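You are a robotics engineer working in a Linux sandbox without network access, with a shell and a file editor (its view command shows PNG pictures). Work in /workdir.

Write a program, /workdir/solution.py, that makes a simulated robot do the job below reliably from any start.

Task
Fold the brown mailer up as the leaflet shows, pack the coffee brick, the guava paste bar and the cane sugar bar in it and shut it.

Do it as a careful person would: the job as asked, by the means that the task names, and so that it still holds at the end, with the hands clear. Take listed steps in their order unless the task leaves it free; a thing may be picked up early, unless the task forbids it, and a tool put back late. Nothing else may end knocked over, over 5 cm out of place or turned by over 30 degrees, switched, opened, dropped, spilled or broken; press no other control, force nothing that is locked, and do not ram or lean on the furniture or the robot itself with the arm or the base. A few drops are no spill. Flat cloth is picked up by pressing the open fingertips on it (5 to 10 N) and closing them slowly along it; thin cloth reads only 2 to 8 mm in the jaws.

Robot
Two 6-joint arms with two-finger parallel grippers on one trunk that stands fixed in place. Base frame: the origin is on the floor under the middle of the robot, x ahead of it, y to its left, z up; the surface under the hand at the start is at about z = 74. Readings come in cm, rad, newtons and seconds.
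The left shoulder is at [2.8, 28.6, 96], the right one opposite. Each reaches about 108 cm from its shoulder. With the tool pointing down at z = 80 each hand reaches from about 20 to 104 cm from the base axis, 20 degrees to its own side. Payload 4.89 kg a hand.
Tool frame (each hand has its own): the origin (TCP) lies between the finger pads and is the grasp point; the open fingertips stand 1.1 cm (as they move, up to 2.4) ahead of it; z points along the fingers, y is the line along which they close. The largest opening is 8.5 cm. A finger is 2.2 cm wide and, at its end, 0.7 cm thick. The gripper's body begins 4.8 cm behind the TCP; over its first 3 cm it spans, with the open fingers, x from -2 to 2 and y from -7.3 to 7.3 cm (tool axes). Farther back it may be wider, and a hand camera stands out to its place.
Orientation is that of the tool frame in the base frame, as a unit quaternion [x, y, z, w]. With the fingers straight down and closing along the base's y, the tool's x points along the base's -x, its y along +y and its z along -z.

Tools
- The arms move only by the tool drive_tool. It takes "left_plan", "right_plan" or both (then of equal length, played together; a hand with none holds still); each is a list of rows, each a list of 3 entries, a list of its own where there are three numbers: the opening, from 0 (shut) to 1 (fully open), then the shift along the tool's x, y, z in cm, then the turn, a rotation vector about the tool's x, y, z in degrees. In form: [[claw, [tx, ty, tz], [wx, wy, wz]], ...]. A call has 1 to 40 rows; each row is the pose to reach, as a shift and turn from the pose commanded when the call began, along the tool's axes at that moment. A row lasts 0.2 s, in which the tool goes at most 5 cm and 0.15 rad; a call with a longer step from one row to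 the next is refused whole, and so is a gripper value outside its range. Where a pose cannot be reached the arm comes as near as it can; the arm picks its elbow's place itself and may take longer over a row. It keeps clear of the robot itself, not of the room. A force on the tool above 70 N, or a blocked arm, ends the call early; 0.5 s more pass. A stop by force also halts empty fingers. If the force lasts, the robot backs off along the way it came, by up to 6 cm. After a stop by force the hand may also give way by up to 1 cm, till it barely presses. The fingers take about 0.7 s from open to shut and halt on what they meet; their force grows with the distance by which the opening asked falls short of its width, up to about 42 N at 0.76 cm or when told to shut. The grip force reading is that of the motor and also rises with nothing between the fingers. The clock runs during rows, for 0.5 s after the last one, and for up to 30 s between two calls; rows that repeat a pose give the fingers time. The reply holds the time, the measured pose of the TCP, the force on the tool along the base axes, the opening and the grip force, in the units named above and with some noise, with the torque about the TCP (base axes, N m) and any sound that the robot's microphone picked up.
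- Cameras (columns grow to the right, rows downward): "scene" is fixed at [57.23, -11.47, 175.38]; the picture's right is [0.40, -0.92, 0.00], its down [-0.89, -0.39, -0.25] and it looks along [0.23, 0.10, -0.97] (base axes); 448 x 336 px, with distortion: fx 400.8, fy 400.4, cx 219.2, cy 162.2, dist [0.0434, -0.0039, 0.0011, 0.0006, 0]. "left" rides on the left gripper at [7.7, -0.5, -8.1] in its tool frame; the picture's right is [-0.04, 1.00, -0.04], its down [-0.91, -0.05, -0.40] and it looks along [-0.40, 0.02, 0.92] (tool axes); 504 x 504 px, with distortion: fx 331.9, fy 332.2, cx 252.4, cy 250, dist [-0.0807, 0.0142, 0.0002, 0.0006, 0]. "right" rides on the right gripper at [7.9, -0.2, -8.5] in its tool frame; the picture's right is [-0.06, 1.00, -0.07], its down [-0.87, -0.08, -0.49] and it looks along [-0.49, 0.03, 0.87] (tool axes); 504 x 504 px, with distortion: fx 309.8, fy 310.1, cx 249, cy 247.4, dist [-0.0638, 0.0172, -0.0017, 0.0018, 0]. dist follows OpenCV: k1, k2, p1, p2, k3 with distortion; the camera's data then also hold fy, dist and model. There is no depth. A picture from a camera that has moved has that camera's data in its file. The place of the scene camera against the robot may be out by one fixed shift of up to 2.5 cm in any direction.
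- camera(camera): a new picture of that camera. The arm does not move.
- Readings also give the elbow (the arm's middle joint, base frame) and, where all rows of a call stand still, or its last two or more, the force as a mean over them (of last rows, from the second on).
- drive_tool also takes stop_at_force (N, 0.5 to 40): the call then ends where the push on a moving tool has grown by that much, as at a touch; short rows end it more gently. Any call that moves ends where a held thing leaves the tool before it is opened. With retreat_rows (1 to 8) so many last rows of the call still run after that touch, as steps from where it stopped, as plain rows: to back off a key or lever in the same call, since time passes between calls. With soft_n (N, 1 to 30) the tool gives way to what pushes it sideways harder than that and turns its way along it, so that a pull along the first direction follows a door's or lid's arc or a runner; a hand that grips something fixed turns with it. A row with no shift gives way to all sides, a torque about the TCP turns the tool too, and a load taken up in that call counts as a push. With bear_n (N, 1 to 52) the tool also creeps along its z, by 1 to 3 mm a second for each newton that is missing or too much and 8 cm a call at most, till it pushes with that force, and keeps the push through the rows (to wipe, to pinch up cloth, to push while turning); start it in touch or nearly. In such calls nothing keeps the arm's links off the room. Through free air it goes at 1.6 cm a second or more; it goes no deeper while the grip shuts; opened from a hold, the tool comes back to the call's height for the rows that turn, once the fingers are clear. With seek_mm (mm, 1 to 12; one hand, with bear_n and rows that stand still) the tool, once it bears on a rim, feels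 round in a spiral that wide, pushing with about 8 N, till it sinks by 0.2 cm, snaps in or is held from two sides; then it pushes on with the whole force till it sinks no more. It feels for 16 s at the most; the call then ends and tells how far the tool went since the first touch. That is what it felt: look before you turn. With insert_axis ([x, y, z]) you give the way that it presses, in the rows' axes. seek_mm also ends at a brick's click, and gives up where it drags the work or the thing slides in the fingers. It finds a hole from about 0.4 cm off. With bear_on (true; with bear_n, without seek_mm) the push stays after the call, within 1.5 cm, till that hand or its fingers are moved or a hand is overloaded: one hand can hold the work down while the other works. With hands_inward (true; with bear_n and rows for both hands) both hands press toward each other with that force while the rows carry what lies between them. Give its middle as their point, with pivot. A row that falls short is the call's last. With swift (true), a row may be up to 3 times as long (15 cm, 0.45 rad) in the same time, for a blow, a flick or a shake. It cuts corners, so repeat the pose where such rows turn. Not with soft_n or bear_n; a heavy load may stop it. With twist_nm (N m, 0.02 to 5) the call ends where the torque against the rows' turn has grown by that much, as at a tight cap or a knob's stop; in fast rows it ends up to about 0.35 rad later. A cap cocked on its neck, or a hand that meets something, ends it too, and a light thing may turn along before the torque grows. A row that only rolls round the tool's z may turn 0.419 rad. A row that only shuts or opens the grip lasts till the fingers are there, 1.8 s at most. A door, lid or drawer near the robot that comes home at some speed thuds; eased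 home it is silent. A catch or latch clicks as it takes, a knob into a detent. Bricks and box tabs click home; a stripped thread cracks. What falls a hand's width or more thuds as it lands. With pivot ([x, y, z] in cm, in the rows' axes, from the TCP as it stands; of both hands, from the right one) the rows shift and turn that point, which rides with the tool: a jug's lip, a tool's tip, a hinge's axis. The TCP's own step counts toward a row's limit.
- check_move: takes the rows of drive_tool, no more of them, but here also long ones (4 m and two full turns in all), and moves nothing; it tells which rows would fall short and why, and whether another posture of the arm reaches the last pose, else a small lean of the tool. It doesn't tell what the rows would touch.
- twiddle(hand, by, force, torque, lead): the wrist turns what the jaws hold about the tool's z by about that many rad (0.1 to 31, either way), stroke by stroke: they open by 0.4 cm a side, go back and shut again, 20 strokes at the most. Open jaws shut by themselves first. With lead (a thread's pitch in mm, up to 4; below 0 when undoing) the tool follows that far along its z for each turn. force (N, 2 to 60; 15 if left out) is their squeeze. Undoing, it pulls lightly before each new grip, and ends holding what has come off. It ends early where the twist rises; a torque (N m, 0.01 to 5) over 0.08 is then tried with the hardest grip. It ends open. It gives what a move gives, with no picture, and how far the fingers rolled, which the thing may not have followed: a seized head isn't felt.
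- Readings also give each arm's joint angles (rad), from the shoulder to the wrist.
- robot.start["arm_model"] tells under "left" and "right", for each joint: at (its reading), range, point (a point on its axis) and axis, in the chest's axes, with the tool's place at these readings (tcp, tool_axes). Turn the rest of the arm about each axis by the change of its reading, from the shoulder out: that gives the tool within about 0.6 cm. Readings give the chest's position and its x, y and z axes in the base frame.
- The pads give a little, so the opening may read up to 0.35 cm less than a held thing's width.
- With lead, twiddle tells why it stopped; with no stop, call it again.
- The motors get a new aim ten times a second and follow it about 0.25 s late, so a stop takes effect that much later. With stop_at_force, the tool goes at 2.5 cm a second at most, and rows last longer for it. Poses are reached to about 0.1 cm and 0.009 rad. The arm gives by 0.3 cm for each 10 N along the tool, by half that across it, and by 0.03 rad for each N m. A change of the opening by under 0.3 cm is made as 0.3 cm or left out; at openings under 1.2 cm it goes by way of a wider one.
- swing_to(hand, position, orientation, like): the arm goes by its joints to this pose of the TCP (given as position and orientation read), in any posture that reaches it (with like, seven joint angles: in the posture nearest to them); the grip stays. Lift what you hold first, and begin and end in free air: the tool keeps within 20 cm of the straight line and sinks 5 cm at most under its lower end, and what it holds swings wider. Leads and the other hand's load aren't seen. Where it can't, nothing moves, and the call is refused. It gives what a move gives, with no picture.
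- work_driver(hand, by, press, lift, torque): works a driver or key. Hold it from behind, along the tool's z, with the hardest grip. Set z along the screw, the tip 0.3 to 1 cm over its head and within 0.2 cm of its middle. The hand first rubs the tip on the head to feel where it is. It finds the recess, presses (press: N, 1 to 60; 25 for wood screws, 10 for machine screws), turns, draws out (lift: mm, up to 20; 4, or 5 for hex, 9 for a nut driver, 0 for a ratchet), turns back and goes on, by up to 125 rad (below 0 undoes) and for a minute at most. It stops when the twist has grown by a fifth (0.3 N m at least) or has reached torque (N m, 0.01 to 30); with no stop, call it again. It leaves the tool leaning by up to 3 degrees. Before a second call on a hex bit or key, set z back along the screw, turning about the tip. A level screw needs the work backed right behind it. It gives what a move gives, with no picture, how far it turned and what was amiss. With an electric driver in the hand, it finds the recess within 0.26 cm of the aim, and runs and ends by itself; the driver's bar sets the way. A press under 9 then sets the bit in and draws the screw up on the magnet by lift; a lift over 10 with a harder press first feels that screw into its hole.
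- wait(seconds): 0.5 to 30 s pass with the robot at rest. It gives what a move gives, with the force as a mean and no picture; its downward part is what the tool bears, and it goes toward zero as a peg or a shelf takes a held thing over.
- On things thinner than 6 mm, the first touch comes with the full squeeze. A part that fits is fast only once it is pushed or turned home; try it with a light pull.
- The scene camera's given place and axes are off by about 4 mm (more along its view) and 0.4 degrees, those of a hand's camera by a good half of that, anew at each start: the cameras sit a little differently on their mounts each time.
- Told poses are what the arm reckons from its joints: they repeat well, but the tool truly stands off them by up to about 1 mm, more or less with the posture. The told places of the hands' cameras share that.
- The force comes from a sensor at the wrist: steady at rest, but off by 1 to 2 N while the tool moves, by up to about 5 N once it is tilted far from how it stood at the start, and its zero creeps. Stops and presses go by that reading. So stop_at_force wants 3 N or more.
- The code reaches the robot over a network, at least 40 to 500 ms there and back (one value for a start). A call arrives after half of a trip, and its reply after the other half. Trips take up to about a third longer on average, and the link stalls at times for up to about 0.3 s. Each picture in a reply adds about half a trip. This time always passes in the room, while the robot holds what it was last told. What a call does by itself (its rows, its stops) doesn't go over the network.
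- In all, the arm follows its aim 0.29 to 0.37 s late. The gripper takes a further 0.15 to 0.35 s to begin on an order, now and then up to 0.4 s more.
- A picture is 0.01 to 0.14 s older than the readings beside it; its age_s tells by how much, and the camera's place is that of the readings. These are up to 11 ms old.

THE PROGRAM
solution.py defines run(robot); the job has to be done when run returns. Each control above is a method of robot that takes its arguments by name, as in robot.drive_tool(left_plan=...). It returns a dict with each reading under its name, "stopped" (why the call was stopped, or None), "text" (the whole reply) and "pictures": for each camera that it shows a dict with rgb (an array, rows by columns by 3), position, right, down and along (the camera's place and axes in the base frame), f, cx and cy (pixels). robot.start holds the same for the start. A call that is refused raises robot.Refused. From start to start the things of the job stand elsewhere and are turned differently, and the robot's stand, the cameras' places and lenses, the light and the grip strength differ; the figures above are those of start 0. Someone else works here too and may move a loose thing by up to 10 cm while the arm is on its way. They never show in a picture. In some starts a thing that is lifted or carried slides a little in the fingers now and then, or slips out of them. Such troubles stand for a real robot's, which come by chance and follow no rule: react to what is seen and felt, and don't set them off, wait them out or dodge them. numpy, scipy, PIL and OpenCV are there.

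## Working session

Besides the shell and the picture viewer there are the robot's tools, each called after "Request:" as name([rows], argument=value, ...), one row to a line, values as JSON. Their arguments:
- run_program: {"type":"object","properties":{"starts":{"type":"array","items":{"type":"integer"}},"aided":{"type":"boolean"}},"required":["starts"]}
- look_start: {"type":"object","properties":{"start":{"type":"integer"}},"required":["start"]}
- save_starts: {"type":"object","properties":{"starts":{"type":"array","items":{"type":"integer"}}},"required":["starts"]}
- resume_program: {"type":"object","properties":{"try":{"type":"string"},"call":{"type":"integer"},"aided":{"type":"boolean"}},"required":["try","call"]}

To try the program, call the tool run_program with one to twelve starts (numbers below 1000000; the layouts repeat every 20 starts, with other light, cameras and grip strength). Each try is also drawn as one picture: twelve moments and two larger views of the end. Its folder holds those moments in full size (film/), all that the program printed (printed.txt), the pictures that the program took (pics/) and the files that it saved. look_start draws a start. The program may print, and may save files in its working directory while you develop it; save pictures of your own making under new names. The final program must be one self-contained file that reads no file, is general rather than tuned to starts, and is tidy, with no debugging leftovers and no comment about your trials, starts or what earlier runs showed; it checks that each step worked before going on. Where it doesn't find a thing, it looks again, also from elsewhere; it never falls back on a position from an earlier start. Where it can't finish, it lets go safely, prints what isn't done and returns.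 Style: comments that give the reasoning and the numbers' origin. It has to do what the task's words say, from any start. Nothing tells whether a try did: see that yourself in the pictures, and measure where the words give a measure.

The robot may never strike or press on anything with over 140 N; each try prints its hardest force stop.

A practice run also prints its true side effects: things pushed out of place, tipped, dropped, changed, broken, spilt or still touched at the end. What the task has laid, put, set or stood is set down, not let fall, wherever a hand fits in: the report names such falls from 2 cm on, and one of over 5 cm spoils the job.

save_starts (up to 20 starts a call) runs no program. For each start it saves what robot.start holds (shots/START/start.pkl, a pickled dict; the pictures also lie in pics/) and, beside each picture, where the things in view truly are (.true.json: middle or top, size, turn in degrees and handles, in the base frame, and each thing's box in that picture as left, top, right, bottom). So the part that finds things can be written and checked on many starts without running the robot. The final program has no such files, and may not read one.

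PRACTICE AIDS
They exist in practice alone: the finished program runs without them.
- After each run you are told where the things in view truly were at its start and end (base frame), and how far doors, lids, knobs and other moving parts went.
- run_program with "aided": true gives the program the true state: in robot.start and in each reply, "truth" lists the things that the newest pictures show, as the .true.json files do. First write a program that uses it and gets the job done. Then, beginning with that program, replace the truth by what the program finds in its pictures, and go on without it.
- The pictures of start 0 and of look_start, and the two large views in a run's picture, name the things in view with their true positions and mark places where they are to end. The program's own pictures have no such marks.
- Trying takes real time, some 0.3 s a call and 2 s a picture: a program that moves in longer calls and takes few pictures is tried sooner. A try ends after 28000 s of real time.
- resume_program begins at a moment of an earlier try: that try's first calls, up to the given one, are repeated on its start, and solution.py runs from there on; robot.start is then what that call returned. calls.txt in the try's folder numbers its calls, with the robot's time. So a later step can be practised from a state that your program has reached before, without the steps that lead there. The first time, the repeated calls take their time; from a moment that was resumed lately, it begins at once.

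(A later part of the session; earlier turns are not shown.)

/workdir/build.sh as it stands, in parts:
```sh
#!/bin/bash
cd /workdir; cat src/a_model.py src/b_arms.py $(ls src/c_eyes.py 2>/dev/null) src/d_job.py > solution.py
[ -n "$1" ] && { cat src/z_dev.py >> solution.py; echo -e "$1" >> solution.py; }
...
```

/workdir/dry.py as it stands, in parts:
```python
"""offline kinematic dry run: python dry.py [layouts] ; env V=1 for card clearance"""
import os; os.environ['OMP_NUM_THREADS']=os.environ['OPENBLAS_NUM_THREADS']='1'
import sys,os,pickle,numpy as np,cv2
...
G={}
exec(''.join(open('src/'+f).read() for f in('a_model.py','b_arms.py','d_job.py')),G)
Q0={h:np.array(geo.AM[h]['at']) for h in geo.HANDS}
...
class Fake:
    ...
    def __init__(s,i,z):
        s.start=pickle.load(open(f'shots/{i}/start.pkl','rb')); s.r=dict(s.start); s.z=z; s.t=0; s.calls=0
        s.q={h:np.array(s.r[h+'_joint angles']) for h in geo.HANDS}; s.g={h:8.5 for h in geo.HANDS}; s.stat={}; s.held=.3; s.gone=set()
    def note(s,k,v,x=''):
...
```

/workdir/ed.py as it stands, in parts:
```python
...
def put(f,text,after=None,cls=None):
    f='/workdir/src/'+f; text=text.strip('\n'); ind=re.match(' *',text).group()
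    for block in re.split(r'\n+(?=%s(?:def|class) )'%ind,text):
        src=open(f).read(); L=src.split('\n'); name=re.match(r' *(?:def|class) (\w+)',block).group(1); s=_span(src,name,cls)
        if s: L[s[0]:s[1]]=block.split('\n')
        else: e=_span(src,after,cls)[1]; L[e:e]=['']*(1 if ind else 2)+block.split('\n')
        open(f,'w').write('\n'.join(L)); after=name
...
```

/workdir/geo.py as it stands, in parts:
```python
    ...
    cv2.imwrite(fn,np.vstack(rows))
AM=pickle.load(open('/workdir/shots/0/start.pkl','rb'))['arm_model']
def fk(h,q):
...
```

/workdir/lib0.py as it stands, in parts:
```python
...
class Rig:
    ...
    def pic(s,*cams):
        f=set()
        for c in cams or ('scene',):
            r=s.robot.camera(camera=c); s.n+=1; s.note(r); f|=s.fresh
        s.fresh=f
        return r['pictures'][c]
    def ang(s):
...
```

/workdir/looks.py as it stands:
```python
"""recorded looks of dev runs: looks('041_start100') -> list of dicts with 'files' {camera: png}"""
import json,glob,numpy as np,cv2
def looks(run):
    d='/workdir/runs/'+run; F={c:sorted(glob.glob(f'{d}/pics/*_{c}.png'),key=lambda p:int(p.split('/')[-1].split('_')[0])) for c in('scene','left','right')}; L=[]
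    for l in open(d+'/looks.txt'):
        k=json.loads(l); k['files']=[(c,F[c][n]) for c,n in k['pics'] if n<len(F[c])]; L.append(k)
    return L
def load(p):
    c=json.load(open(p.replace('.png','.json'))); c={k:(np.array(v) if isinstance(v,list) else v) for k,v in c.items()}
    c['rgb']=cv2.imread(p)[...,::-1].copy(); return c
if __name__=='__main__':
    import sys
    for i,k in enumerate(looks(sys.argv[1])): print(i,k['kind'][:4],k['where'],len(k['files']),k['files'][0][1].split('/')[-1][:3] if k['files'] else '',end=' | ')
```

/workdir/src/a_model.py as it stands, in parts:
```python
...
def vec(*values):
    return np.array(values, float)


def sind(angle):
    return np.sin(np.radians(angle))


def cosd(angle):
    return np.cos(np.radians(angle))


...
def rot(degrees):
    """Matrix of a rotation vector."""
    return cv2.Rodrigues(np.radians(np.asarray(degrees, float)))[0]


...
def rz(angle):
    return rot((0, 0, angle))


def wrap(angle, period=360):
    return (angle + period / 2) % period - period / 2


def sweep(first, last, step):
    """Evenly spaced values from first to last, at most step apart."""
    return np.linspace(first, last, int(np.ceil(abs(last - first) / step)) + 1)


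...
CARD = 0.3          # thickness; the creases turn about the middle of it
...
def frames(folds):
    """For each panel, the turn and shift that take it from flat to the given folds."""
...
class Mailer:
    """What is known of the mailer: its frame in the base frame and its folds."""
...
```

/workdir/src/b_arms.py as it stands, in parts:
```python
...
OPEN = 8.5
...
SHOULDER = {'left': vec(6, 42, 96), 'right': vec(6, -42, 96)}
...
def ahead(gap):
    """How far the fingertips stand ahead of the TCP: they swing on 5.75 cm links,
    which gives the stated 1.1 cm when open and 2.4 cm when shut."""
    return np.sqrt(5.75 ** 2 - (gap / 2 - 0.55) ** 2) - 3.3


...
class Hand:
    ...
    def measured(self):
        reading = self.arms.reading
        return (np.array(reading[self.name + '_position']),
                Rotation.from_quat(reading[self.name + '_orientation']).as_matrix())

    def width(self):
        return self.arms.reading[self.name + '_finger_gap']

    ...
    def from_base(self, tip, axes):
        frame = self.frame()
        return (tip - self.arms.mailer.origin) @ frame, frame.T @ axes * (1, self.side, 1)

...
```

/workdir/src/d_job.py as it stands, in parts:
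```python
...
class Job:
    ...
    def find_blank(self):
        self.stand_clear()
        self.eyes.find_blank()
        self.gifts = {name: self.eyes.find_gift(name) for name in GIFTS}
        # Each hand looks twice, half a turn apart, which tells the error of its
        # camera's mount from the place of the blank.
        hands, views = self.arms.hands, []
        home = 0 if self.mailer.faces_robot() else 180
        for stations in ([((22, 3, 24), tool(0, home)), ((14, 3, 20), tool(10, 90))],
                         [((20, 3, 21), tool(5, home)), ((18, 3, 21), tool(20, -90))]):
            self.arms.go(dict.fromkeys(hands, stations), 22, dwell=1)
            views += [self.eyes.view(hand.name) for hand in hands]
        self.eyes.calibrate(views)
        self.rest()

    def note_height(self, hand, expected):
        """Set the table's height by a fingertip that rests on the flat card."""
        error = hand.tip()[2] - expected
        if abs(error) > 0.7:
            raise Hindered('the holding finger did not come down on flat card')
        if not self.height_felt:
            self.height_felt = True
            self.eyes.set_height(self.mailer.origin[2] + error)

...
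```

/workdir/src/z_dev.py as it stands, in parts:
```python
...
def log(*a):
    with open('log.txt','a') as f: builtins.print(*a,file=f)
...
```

View /workdir/v/a.png

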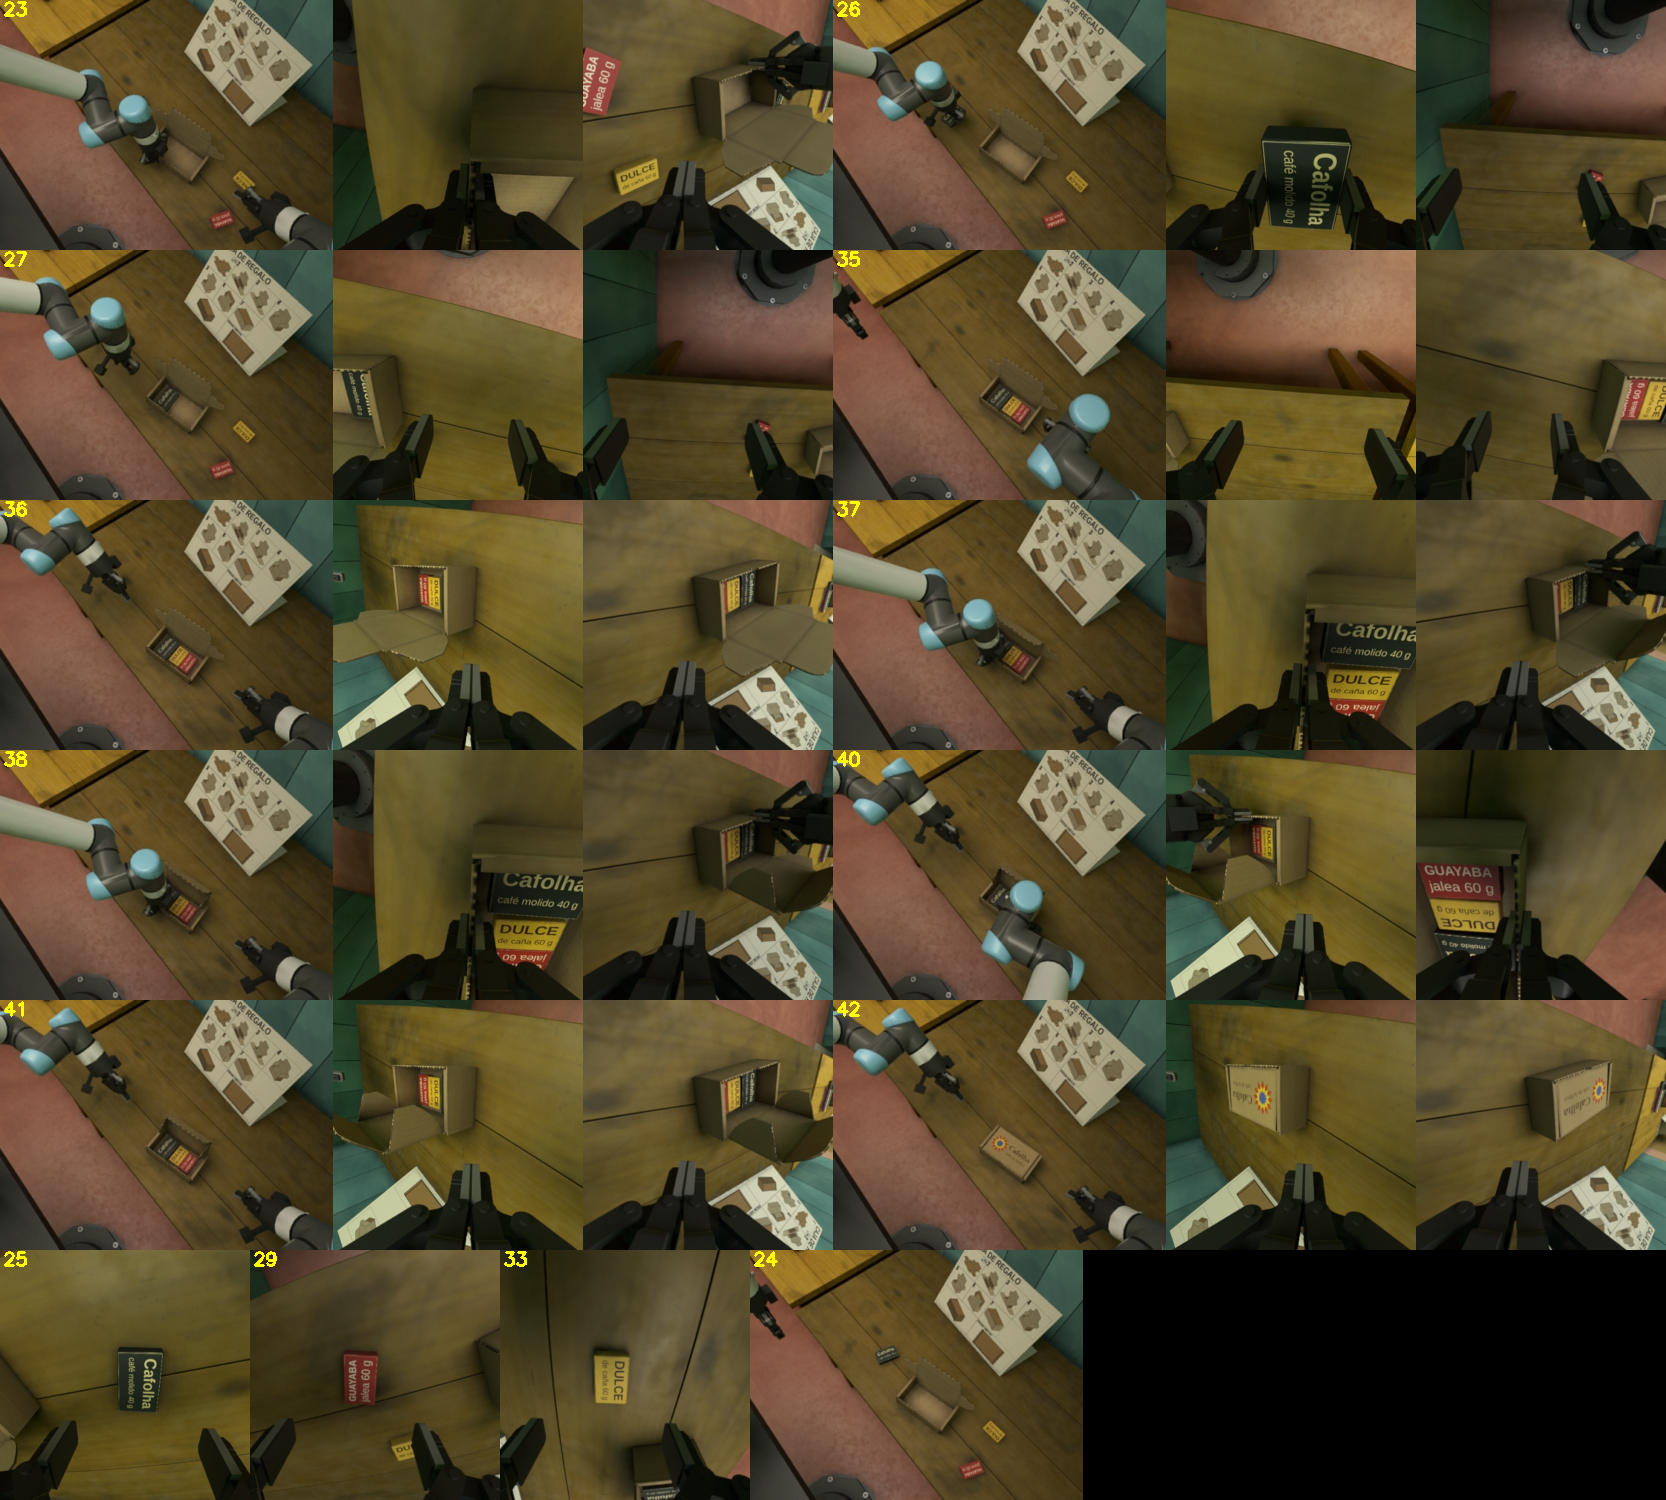

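```bash
cd /workdir && python - <<'E'
from looks import *
A=looks('041_start106'); B=looks('041_start104')
def cr(k,c,x,y,w=200):
    im=cv2.imread(dict(k['files'])[c])[y:y+w,x:x+w]; return cv2.resize(np.clip(im*1.6,0,255).astype(np.uint8),(540,540),interpolation=cv2.INTER_CUBIC)
cv2.imwrite('v/a.png',np.vstack([np.hstack([cr(A[36],'left',100,110),cr(A[41],'right',210,110),cr(A[42],'right',210,100)]),np.hstack([cr(B[14],'right',200,90),cr(B[5],'right',60,80),cr(A[36],'scene',180,140,120)])]))
E
```

```text
(no output)
```

View /workdir/v/a.png

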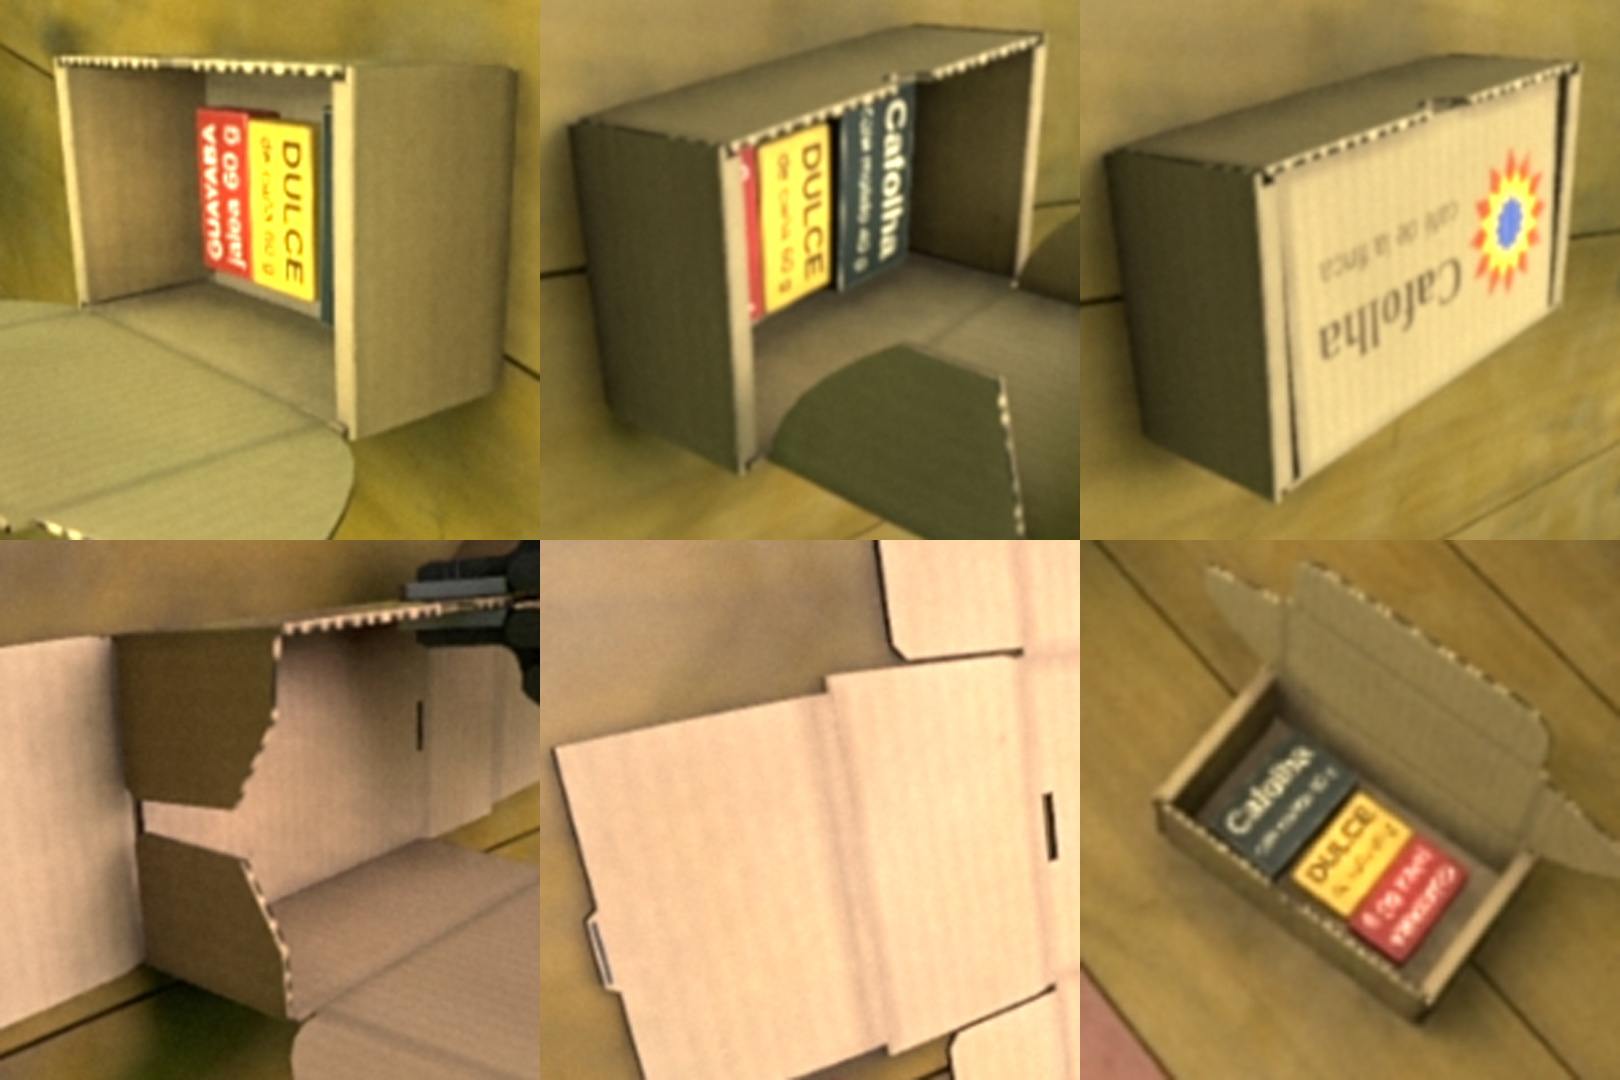

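```bash
cd /workdir && cat > src/c_eyes.py <<'E'
# ---------------------------------------------------------------------------- the eyes

# Pictures are compared in log colour, so that exposure and colour cast drop out of
# differences: brightness, red against green, and yellow against blue. The hues count
# more, since upright card is as dark as the table and differs from it only in hue.
OPPONENTS = np.array([[1 / 3, 1 / 3, 1 / 3], [1.4, -1.4, 0], [0.5, 0.5, -1]], np.float32)
FAINT = 0.02    # a step in log colour per pixel that stands just above the wood's grain
CHANCE = 0.3    # a model edge that fits worse than this speaks against the model
# How far the told place (cm) and axes (degrees) of each camera may be out.
MOUNT_ERROR = {'scene': (1.5, 1.5, 1.5, 0.4, 0.4, 0.4), 'left': (0.2, 0.2, 0.25, 0.25, 0.25, 0.25),
               'right': (0.2, 0.2, 0.25, 0.25, 0.25, 0.25)}


def pieces(first, last):
    """A straight edge cut into pieces of up to 2 cm, each given by its two ends."""
    ends = np.linspace(first, last, int(np.linalg.norm(np.subtract(last, first)) / 2) + 2)
    return list(zip(ends, ends[1:]))


class Panel:
    """What a camera can see of one panel, in the flat blank's coordinates."""

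    def __init__(self, name):
        _, point, axis, outline = PANELS[name]
        hinges = [(point, axis)] + [panel[1:3] for panel in PANELS.values() if panel[0] == name]
        cuts, planes = [], [(0, 0, 1, -CARD), (0, 0, -1, 0)]
        for first, last in zip(outline, outline[1:] + outline[:1]):
            out = vec(last[1] - first[1], first[0] - last[0])
            planes.append(vec(*out, 0, -out @ first) / np.linalg.norm(out))
            on = [np.allclose((vec(first, last) - at) @ way[::-1], 0) for at, way in hinges]
            if on[0]:   # outside and inside of the fold; a square inner corner stands off
                self.crease = np.array([piece for z in (0, CARD * 1.25)
                                        for piece in pieces((*first, z), (*last, z))])
            elif not any(on):
                cuts += [piece for z in (0, CARD) for piece in pieces((*first, z), (*last, z))]
        self.cuts, self.planes = np.reshape(cuts, (-1, 2, 3)), np.array(planes)
        self.sides = np.sign(self.cuts[:, 0, 2:] - CARD / 2)


SEEN = {name: Panel(name) for name in PANELS}


class Shape:
    """Edge pieces, the outward normal of the face each belongs to, and the convex solids."""

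    def __init__(self, state, edges, normals, solids):
        turn, origin = rz(state['yaw']), vec(state['x'], state['y'], state['z'])
        self.edges, self.normals = edges @ turn.T + origin, normals @ turn.T
        self.middles = self.edges.mean(axis=1)
        self.firsts = np.cumsum([0] + [len(planes) for planes in solids[:-1]])
        self.planes = moved_planes(np.vstack(solids), turn, origin)

    def weights(self, eye):
        """How well each piece shows from the eye.

        A piece is hidden if the ray to it enters a solid before it leaves it again.
        The edge of a face that is turned away shows only when seen nearly edge-on.
        """
        rays = eye - self.middles
        rays /= np.linalg.norm(rays, axis=1, keepdims=True)
        heights = self.middles @ self.planes[:, :3].T + self.planes[:, 3] + 0.04
        slopes = rays @ self.planes[:, :3].T + 1e-9
        crossings = -heights / slopes
        enters = np.maximum.reduceat(np.where(slopes < 0, crossings, 0), self.firsts, axis=1)
        leaves = np.minimum.reduceat(np.where(slopes > 0, crossings, 30), self.firsts, axis=1)
        facing = np.minimum((rays * self.normals).sum(axis=1), 0)
        return (enters > leaves).all(axis=1) * (1 - facing ** 2) ** 2 * self.normals.any(axis=1)


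def moved_planes(planes, turn, shift):
    normals = planes[:, :3] @ turn.T
    return np.column_stack([normals, planes[:, 3] - normals @ shift])


def mailer_shape(state):
    placed, edges, normals, solids = frames(state), [], [], []
    for name, (parent, point, axis, _) in PANELS.items():
        panel, (turn, shift) = SEEN[name], placed[name]
        edges.append(panel.cuts @ turn.T + shift)
        normals.append(panel.sides * turn[:, 2])
        solids.append(moved_planes(panel.planes, turn, shift))
        if parent:  # a crease shows only once it is bent; no normal means no edge
            half, pivot = turn @ rot(vec(*axis, 0) * -state[name] / 2), vec(*point, CARD / 2)
            edges.append((panel.crease - pivot) @ half.T + turn @ pivot + shift)
            normals.append(np.full((len(panel.crease), 3), 1e-3 * (abs(state[name]) > 25)))
    return Shape(state, np.vstack(edges), np.vstack(normals), solids)


def robot_balls(reading, models, camera):
    """Balls (centre, radius) that cover both arms and grippers."""
    balls = []
    for name in SHOULDER:
        model, joints = models[name], []
        turn, shift = np.array(reading['chest axes']).T, vec(*reading['chest position'])
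        for axis, point, angle in zip(model['axis'], model['point'],
                                      np.subtract(reading[name + '_joint angles'], model['at'])):
            joints.append(turn @ point + shift)
            turn = turn @ rot(np.degrees(angle) * vec(*axis))
            shift = joints[-1] - turn @ point
        tcp = vec(*reading[name + '_position'])
        axes = Rotation.from_quat(reading[name + '_orientation']).as_matrix()
        gap = min(reading[name + '_finger_gap'], OPEN)
        y, z = gap / 2, ahead(gap)
        parts = [((0, 0, -10), (0, 0, -24), 4.3)] + [((8, 0, -9.5), (6, 0, -11), 2.8)] * (name != camera)
        for side in (1, -1):
            parts += [((0, side * (y + 0.4), z - 0.6), (0, side * (y + 1.1), z - 3.5), 1.3),
                      ((0, side * (y + 1.3), z - 5), (0, side * 1.3, -7.7), 2.1),
                      ((0, side * (y + 2), z - 5.3), (0, side * 5.5, -7.5), 1.5)]
        limbs = [(tcp + axes @ first, tcp + axes @ last, radius) for first, last, radius in parts]
        limbs += [(first, last, 6.5) for first, last in zip(joints[1:6], joints[2:6] + [limbs[0][1]])]
        for first, last, radius in limbs:
            count = int(1.5 * np.linalg.norm(last - first) / radius) + 2
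            balls += [(centre, radius) for centre in np.linspace(first, last, count)]
    return balls


class View:
    """One picture, freed of distortion, with the robot's own parts masked."""

    def __init__(self, name, picture, balls, mounts):
        self.name = name
        self.lens = np.array([[picture['f'], 0, picture['cx']],
                              [0, picture.get('fy', picture['f']), picture['cy']], [0, 0, 1]])
        self.place = vec(*picture['position'])
        self.axes = vec(picture['right'], picture['down'], picture['along'])
        self.size = picture['rgb'].shape[1::-1]
        maps = cv2.initUndistortRectifyMap(self.lens, vec(*picture.get('dist', [0] * 5)), None,
                                           self.lens, self.size, cv2.CV_32FC1)
        rgb = cv2.remap(np.float32(picture['rgb']), *maps, cv2.INTER_LINEAR,
                        borderMode=cv2.BORDER_REPLICATE)
        self.colour = np.log(cv2.GaussianBlur(rgb, (0, 0), 0.6) + 12) @ OPPONENTS.T
        self.robot_depth = np.full(self.colour.shape[:2], 1e3, np.float32)
        centres, radii = map(np.array, zip(*balls))
        pixels, depths = self.project(centres, mounts)
        for ball in np.argsort(-depths):
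            if depths[ball] > radii[ball]:
                cv2.circle(self.robot_depth, pixels[ball].astype(int).tolist(),
                           int(picture['f'] * radii[ball] / depths[ball]), depths[ball], -1)

    def camera(self, state):
        """The camera's place and projection matrix, with its mount's error taken out."""
        error = vec(*(state[self.name, part] for part in range(6)))
        return self.place + error[:3] @ self.axes, self.lens @ rot(error[3:]) @ self.axes

    def project(self, points, state):
        place, matrix = self.camera(state)
        image = (points - place) @ matrix.T
        return image[..., :2] / np.maximum(image[..., 2:], 0.1), image[..., 2]

    def shows(self, points, state):
        """True for points that are in the picture and not behind the robot."""
        pixels, depths = self.project(points, state)
        inside = np.clip(pixels, 4, np.subtract(self.size, 5))
        columns, rows = np.moveaxis(inside.astype(int), -1, 0)
        return (inside == pixels).all(axis=-1) & (depths > 4) & (depths < self.robot_depth[rows, columns])

    def visible(self, shape, state):
        """The pieces that show: their numbers and weights, their ends in pixels, pixels per cm."""
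        ends, depths = self.project(shape.edges, state)
        lengths = np.linalg.norm(ends[:, 1] - ends[:, 0], axis=1)
        weights = (shape.weights(self.place) * self.shows(shape.edges, state).all(axis=1)
                   * np.minimum(lengths / 10, 1))
        chosen = np.flatnonzero(weights > 0.15)
        return chosen, weights[chosen], ends[chosen], self.lens[0, 0] / depths[chosen].mean(axis=1)

    def match(self, shape, state, slack):
        """Look for the shape's edges within about slack cm of where they should be.

        Gives the pieces' numbers and weights, their normals in the picture, how well each
        was found (0 to 1), how far off it was, and the slack, the last two in pixels.
        """
        chosen, weights, ends, scales = self.visible(shape, state)
        if not len(chosen):
            return None
        along = ends[:, 1] - ends[:, 0]
        normals = along[:, ::-1] * (1, -1) / np.linalg.norm(along, axis=1, keepdims=True)
        slacks = np.clip(slack * scales, 0.7, 6)
        reach = int(2.5 * slacks.max()) + 3
        offsets = np.arange(-reach, reach + 1)
        grid = (ends[:, None, None, 0] + np.linspace(0.08, 0.92, 8)[:, None, None] * along[:, None, None]
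                + offsets[:, None] * normals[:, None, None])
        strips = cv2.remap(self.colour, np.float32(grid).reshape(len(chosen), -1, 2), None,
                           cv2.INTER_LINEAR, borderMode=cv2.BORDER_REPLICATE)
        strips = strips.reshape(*grid.shape[:3], 3)
        steps = (strips[:, :, 2:] - strips[:, :, :-2]) / 2
        # A true edge makes the same step all along the piece; grain and print do not.
        strength = np.linalg.norm(steps.mean(axis=1), axis=-1)
        scatter = steps.var(axis=1).sum(axis=-1)[:, 1:-1]
        before, peak, after = strength[:, :-2], strength[:, 1:-1], strength[:, 2:]
        places = offsets[2:-2] + np.clip((after - before) / (4 * peak - 2 * before - 2 * after + 1e-9), -1, 1)
        fits = ((peak > before) * (peak >= after) * peak / (peak + FAINT)
                * peak ** 2 / (peak ** 2 + scatter / 2 + FAINT ** 2 / 4)
                * np.exp(-(places / slacks[:, None]) ** 2 / 2))
        best = np.arange(len(chosen)), fits.argmax(axis=1)
        return chosen, weights, normals, fits[best], places[best], slacks

    def lines(self, slack):
        """For twelve directions, maps of where an edge runs that way within slack pixels."""
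        right, down = (cv2.Sobel(self.colour, -1, *order, scale=1 / 8) for order in ((1, 0), (0, 1)))
        xx, xy, yy = (cv2.GaussianBlur(cv2.transform(product, np.ones((1, 3))), (0, 0), 1.2)
                      for product in (right * right, right * down, down * down))
        ridge = np.sqrt((xx + yy) / (cv2.dilate(xx + yy, np.ones((5, 5))) + 1e-9))
        disc = cv2.getStructuringElement(cv2.MORPH_ELLIPSE, (2 * int(slack) + 1,) * 2)
        maps = []
        for angle in range(0, 180, 15):
            cos, sin = float(cosd(angle)), float(sind(angle))
            along = xx * cos ** 2 + xy * (2 * cos * sin) + yy * sin ** 2
            across = xx + yy - along
            maps.append(cv2.dilate(ridge * across / (across + 6 * along + FAINT ** 2), disc))
        return np.array(maps) - CHANCE


def score(views, build, state, slack):
    """Evidence for a state, and the share of its visible edges that the pictures bear out."""
    shape, found, shown = build(state), 0, 0
    for match in filter(None, (view.match(shape, state, slack) for view in views)):
        found, shown = found + match[1] @ match[3], shown + match[1].sum()
    return found - CHANCE * shown, found / (shown + 3)


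def fit(views, build, state, spreads, slacks):
    """Adjust the entries of state named in spreads till the edges lie on the pictures'.

    This is Gauss-Newton with a shrinking slack. Each entry is tied to its first value
    by its spread, which settles what the pictures leave open.
    """
    state, keys = dict(state), list(spreads)
    spread, moved = vec(*spreads.values()), np.zeros(len(keys))
    for slack in slacks:
        shape = build(state)
        nudges = [{**state, key: state[key] + 0.01 * spreads[key]} for key in keys]
        middles = [(shape if isinstance(key, tuple) else build(nudge)).middles
                   for key, nudge in zip(keys, nudges)]
        matrix, pull = np.eye(len(keys)), -moved
        for view in views:
            match = view.match(shape, state, slack)
            if match:
                chosen, weights, normals, fits, offsets, scatter = match
                here = view.project(shape.middles[chosen], state)[0]
                slopes = 100 * np.array([((view.project(points[chosen], nudge)[0] - here) * normals).sum(axis=1)
                                         for points, nudge in zip(middles, nudges)])
                trusted = slopes * weights * fits / scatter ** 2
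                matrix, pull = matrix + trusted @ slopes.T, pull + trusted @ offsets
        step = np.linalg.solve(matrix, pull)
        moved = moved + step
        state.update({key: state[key] + change for key, change in zip(keys, step * spread)})
    return state


def scan(views, build, state, reach, turn, step, count):
    """The best few places of a shape on a grid within reach cm and turn degrees."""
    xs, ys = np.meshgrid(sweep(-reach, reach, step), sweep(-reach, reach, step))
    shifts = np.column_stack([xs.ravel(), ys.ravel(), np.zeros(xs.size)])
    yaws = state['yaw'] + sweep(-turn, turn, 4 * step)
    origin = vec(state['x'], state['y'], state['z'])
    maps = [view.lines(0.7 * step * view.lens[0, 0] / np.linalg.norm(view.place - origin))
            for view in views]
    totals = np.zeros((len(yaws), len(shifts)), np.float32)
    for total, yaw in zip(totals, yaws):
        shape = build({**state, 'yaw': yaw})
        for view, lines in zip(views, maps):
            place, matrix = view.camera(state)
            chosen = (shape.weights(place) > 0.5) & (view.project(shape.middles, state)[1] > 4)
            right, down = np.diff(view.project(shape.edges[chosen], state)[0], axis=1)[:, 0].T
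            ways = np.round(np.degrees(np.arctan2(down, right)) / 15).astype(int) % 12
            image = (np.float32(matrix @ (shape.middles[chosen] - place).T)[:, :, None]
                     + np.float32(matrix @ shifts.T)[:, None])
            columns, rows = np.int32(image[:2] / np.maximum(image[2], 1) + 0.5)
            inside = (columns >= 0) & (columns < view.size[0]) & (rows >= 0) & (rows < view.size[1])
            pixel = inside * (rows * view.size[0] + columns)
            inside &= image[2] < view.robot_depth.ravel()[pixel]
            total += (inside * lines.reshape(12, -1)[ways[:, None], pixel]).sum(axis=0)
    found = []
    for _ in range(count):
        row, column = np.unravel_index(totals.argmax(), totals.shape)
        x, y, _ = origin + shifts[column]
        found.append({**state, 'x': x, 'y': y, 'yaw': yaws[row]})
        near = np.linalg.norm(shifts - shifts[column], axis=1) < 2.5 * step
        totals[max(row - 3, 0):row + 4, near] = -np.inf
    return found


class Eyes:
    """Keeps the mailer's place and folds up to date by fitting its edges to pictures."""

    def __init__(self, robot, arms, mailer):
        self.robot, self.arms, self.mailer = robot, arms, mailer
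        self.models = robot.start['arm_model']
        self.mounts = {(name, part): 0.0 for name in MOUNT_ERROR for part in range(6)}
        self.surveys = []

    def view(self, name):
        picture = self.robot.camera(camera=name)['pictures'][name]
        return View(name, picture, robot_balls(self.arms.reading, self.models, name), self.mounts)

    def state(self):
        x, y, z = self.mailer.origin
        return {'x': x, 'y': y, 'z': z, 'yaw': self.mailer.yaw, **self.mailer.folds, **self.mounts}

    def adopt(self, state, folds=()):
        self.mailer.origin = vec(state['x'], state['y'], state['z'])
        self.mailer.yaw = wrap(state['yaw'])
        self.mailer.folds.update({name: state[name] for name in folds})
        self.mounts = {key: state[key] for key in self.mounts}

    def find_blank(self):
        """Find the flat blank anywhere within the arms' reach, by the scene camera."""
        views = self.surveys = [self.view('scene')]
        places = scan(views, mailer_shape, {**self.state(), 'x': 68, 'y': 0}, 36, 180, 1.0, 5)
        spreads = {'x': 2, 'y': 2, 'yaw': 4, ('scene', 2): 2}
        best = max((fit(views, mailer_shape, place, spreads, (1, 0.7, 0.5, 0.3, 0.2)) for place in places),
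                   key=lambda state: score(views, mailer_shape, state, 0.25))
        self.share = score(views, mailer_shape, best, 0.25)[1]
        self.adopt({**best, **self.mounts})

    def calibrate(self, views, height_error=1.0):
        """Fit the blank's place and the errors of all camera mounts to several views."""
        self.surveys = self.surveys + views
        state = self.state()
        place = {'x': 2, 'y': 2, 'z': height_error, 'yaw': 2}
        mounts = {(name, part): error for name, errors in MOUNT_ERROR.items()
                  for part, error in enumerate(errors)}
        starts = [start for rise in (-1, 0, 1)
                  for start in scan(views, mailer_shape, {**state, 'z': state['z'] + rise}, 4, 2, 0.4, 1)]
        best = max((fit(views, mailer_shape, start, place, (0.6, 0.5, 0.4, 0.3)) for start in starts),
                   key=lambda state: score(views, mailer_shape, state, 0.3))
        shift = self.surveys[0].axes @ vec(*(best[key] - state[key] for key in 'xyz'))
        best.update({('scene', part): shift[part] for part in range(2)})
        best = fit(self.surveys, mailer_shape, best, {**place, **mounts},
                   (0.8, 0.5, 0.3, 0.3, 0.2, 0.2, 0.12, 0.12, 0.07, 0.07, 0.05, 0.05))
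        self.share = score(self.surveys, mailer_shape, best, 0.1)[1]
        self.adopt(best)

    def look(self, expected={}):
        """Update the mailer's place, and measure the folds named in expected."""
        views = [self.view(name) for name in MOUNT_ERROR]
        state = {**self.state(), **expected}
        place = {'x': 0.5, 'y': 0.5, 'yaw': 2, 'back': 3, 'front': 3}
        starts = [state] + scan(views, mailer_shape, state, 2.1, 6, 0.3, 2)
        state = max((fit(views, mailer_shape, start, place, (0.25, 0.18, 0.12)) for start in starts),
                    key=lambda state: score(views, mailer_shape, state, 0.1))
        for name in (name for name in PANELS if name in expected):
            step = 1.5 if name in ('back', 'lid') else 4
            angles = expected[name] + np.arange(-120, 120, step)
            angles = angles[(angles > (-60 if 'ear' in name else -3)) & (angles < 125)]
            state = max(({**state, name: angle} for angle in angles), key=lambda state: (
                score(views, mailer_shape, state, 0.15)[0] - min(abs(state[name] - expected[name]) / 15, 1.5)))
        spreads = {**place, 'lid': 1, 'tuck': 1, **dict.fromkeys(expected, 4)}
        state = fit(views, mailer_shape, state, spreads, (0.2, 0.14, 0.1, 0.07, 0.07))
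        self.share = score(views, mailer_shape, state, 0.1)[1]
        self.views, self.last = views, state
        self.adopt(state, expected)


E
cat > ev.py <<'E'
"""offline replay of recorded looks with the real Eyes: python ev.py 041_start104 [first last] ; env D=i,j draws overlays"""
import os; os.environ['OMP_NUM_THREADS']=os.environ['OPENBLAS_NUM_THREADS']='1'
import sys,time,pickle,cv2,numpy as np
cv2.setNumThreads(1)
from looks import *
exec(''.join(open('/workdir/src/'+f).read() for f in('a_model.py','b_arms.py','c_eyes.py')))
S0=pickle.load(open('/workdir/shots/0/start.pkl','rb'))
class R:
    start=S0
    def camera(s,camera): return {'pictures':{camera:load(dict(s.files)[camera])}}
class A: pass
def overlay(views,build,state,Z=2,W=260):
    o=[]
    for v in views:
        im=np.clip((np.exp(v.colour@np.linalg.inv(OPPONENTS).T)-12)*1.5,0,255).astype(np.uint8)[...,::-1]; z=Z*(2 if v.name=='scene' else 1)
        im=cv2.resize(im,None,fx=z,fy=z,interpolation=cv2.INTER_CUBIC); sh=build(state); m=v.match(sh,state,.1); c=np.array(im.shape[1::-1])/2
        if m:
            E=(v.project(sh.edges[m[0]],state)[0]+.5)*z-.5; c=(E.max((0,1))+E.min((0,1)))/2
            for e,f in zip(E,m[3]): a,b=e[0]*.7+e[1]*.3,e[0]*.3+e[1]*.7; cv2.line(im,(a*16).astype(int).tolist(),(b*16).astype(int).tolist(),(0,255,0) if f>.45 else (0,255,255) if f>.2 else (0,0,255),1,cv2.LINE_AA,4)
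        o.append(cv2.getRectSubPix(im,(W*Z,W*Z),tuple(map(float,c.round()+.5))))
    return np.hstack(o)
def replay(run,lo=0,hi=999,out=print):
    r=R(); a=A(); m=Mailer((0,0,74),-90); e=Eyes(r,a,m); D=[int(x) for x in os.environ.get('D','').split(',') if x]; ims=[]; L=looks(run); res=[]
    for i,k in enumerate(L):
        r.files=k['files']; a.reading={**S0,**k['reading']}; t0=time.time(); T=k['truth']; ex=k.get('expected',{})
        if k['kind']=='blank': e.find_blank()
        elif k['kind']=='calibrate':
            V=[]
            for c,f in k['files'][:4]:
                p=load(f); q=load(dict(k['files'][2:4])[c]); rd=dict(a.reading); ax=lambda p:np.array([p['right'],p['down'],p['along']]).T; M=ax(p)@ax(q).T
                rd[c+'_position']=M@(rd[c+'_position']-q['position'])+p['position']; rd[c+'_orientation']=(Rotation.from_matrix(M)*Rotation.from_quat(rd[c+'_orientation'])).as_quat()
                V.append(View(c,p,robot_balls(rd,e.models,c),e.mounts))
            e.calibrate(V); e.views,e.last=e.surveys[:3],e.state()
        elif k['kind']=='look' and lo<=i<=hi and T.get('tilt',0)<1.5:
            b=k['before']; m.folds.update(b['folds'])
            if np.linalg.norm(m.origin[:2]-b['origin'][:2])>.6 or abs(wrap(m.yaw-b['yaw']))>3: m.origin[:2]=b['origin'][:2]; m.yaw=b['yaw']
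            e.look(ex)
        else: continue
        if i in D: ims.append(overlay(e.views,mailer_shape,e.last))
        if 'origin' not in T: continue
        d=-m.from_base(T['origin']); dy=wrap(m.yaw-T['yaw']); df={n:m.folds[n]-T['folds'][n] for n in ex if n in T['folds']}
        res.append((i,k['where'],d,dy,df,e.share,time.time()-t0))
        out('%2d %-15s %5.2f %5.2f %5.2f y%4.1f s%.2f %.1fs'%(i,k['where'],*d,dy,e.share,time.time()-t0),*['%s %.0f%+.1f'%(n,T['folds'][n],v) for n,v in df.items()])
    if ims: cv2.imwrite('/workdir/v/a.png',np.vstack(ims))
    return res,e
if __name__=='__main__': replay(sys.argv[1],*map(int,sys.argv[2:]))
E
D=4,14 python ev.py 041_start104
```

```text
 0 find_blank:2     0.38 -0.67  0.25 y-0.0 s0.72 1.2s
 4 find_blank:12    0.03  0.00  0.06 y-0.3 s0.81 0.8s
 5 crease_front:7   0.05  0.01  0.06 y-0.3 s0.79 0.3s
 6 crease_front:26 -0.03 -0.05  0.06 y-0.1 s0.70 0.5s
 8 raise_back:13   -0.05  0.05  0.06 y 0.0 s0.64 0.7s back 38+1.2
 9 raise_back:33    0.05 -0.01  0.06 y-0.2 s0.64 1.3s back 98+0.7 back ear+ -41-2.3 back ear- -41+9.0
10 raise_front:9    0.09 -0.02  0.06 y-0.1 s0.65 0.5s
11 raise_front:18   0.04 -0.02  0.06 y-0.1 s0.63 1.5s front ear- -38+2.9
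12 hold_front:8     0.03 -0.02  0.06 y-0.1 s0.61 0.4s
13 fold_ear:21      0.11  0.02  0.06 y 0.1 s0.67 1.1s back ear+ 84+1.1 back 84+0.7
14 fold_ear:21      0.03  0.02  0.06 y 0.1 s0.70 1.1s front ear+ 87+1.6 back 84+0.7
15 hold_front:8     0.01  0.03  0.06 y-0.1 s0.67 0.4s
16 fold_ear:21     -0.04 -0.02  0.06 y-0.3 s0.69 1.0s back ear- 86+0.6 back 83+0.1
17 fold_ear:21     -0.05 -0.01  0.06 y-0.4 s0.69 1.0s front ear- 88-0.0 back 83-0.1
18 fold_side:2     -0.04 -0.01  0.06 y-0.4 s0.69 0.8s back 83-0.0
19 set_back:13     -0.04 -0.01  0.06 y-0.3 s0.66 0.8s back 87-0.0
20 fold_side:12    -0.02 -0.05  0.06 y-0.1 s0.63 0.3s
21 hold_front:8     0.05 -0.03  0.06 y-0.1 s0.64 0.3s
22 fold_side:2      0.05  0.03  0.06 y 0.1 s0.66 0.9s back 89+0.1
23 fold_side:12     0.04  0.03  0.06 y 0.2 s0.65 0.3s
26 pack:14          0.06 -0.05  0.06 y 0.1 s0.67 0.3s
27 pack:20          0.02  0.00  0.06 y-0.1 s0.60 0.3s
30 pack:14          0.09 -0.04  0.06 y-0.0 s0.60 0.3s
31 pack:20          0.09 -0.04  0.06 y 0.0 s0.62 0.3s
34 pack:14          0.10 -0.10  0.06 y-0.0 s0.60 0.3s
35 pack:20          0.06 -0.03  0.06 y-0.1 s0.62 0.3s
36 hold_front:8    -0.00  0.04  0.06 y 0.0 s0.61 0.3s
37 fold_tuck:17    -0.01 -0.03  0.06 y-0.2 s0.60 0.5s
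38 fold_wing:13    -0.02 -0.06  0.06 y 0.1 s0.59 0.5s
39 hold_front:8     0.04 -0.03  0.06 y-0.1 s0.61 0.4s
40 fold_wing:13     0.07  0.02  0.06 y-0.2 s0.62 0.5s
41 shut_lid:9       0.06 -0.00  0.06 y 0.2 s0.59 0.4s
42 shut_lid:41     -0.13 -0.02  0.06 y-0.0 s0.67 1.0s lid 91-0.0 tuck 88+1.5
```

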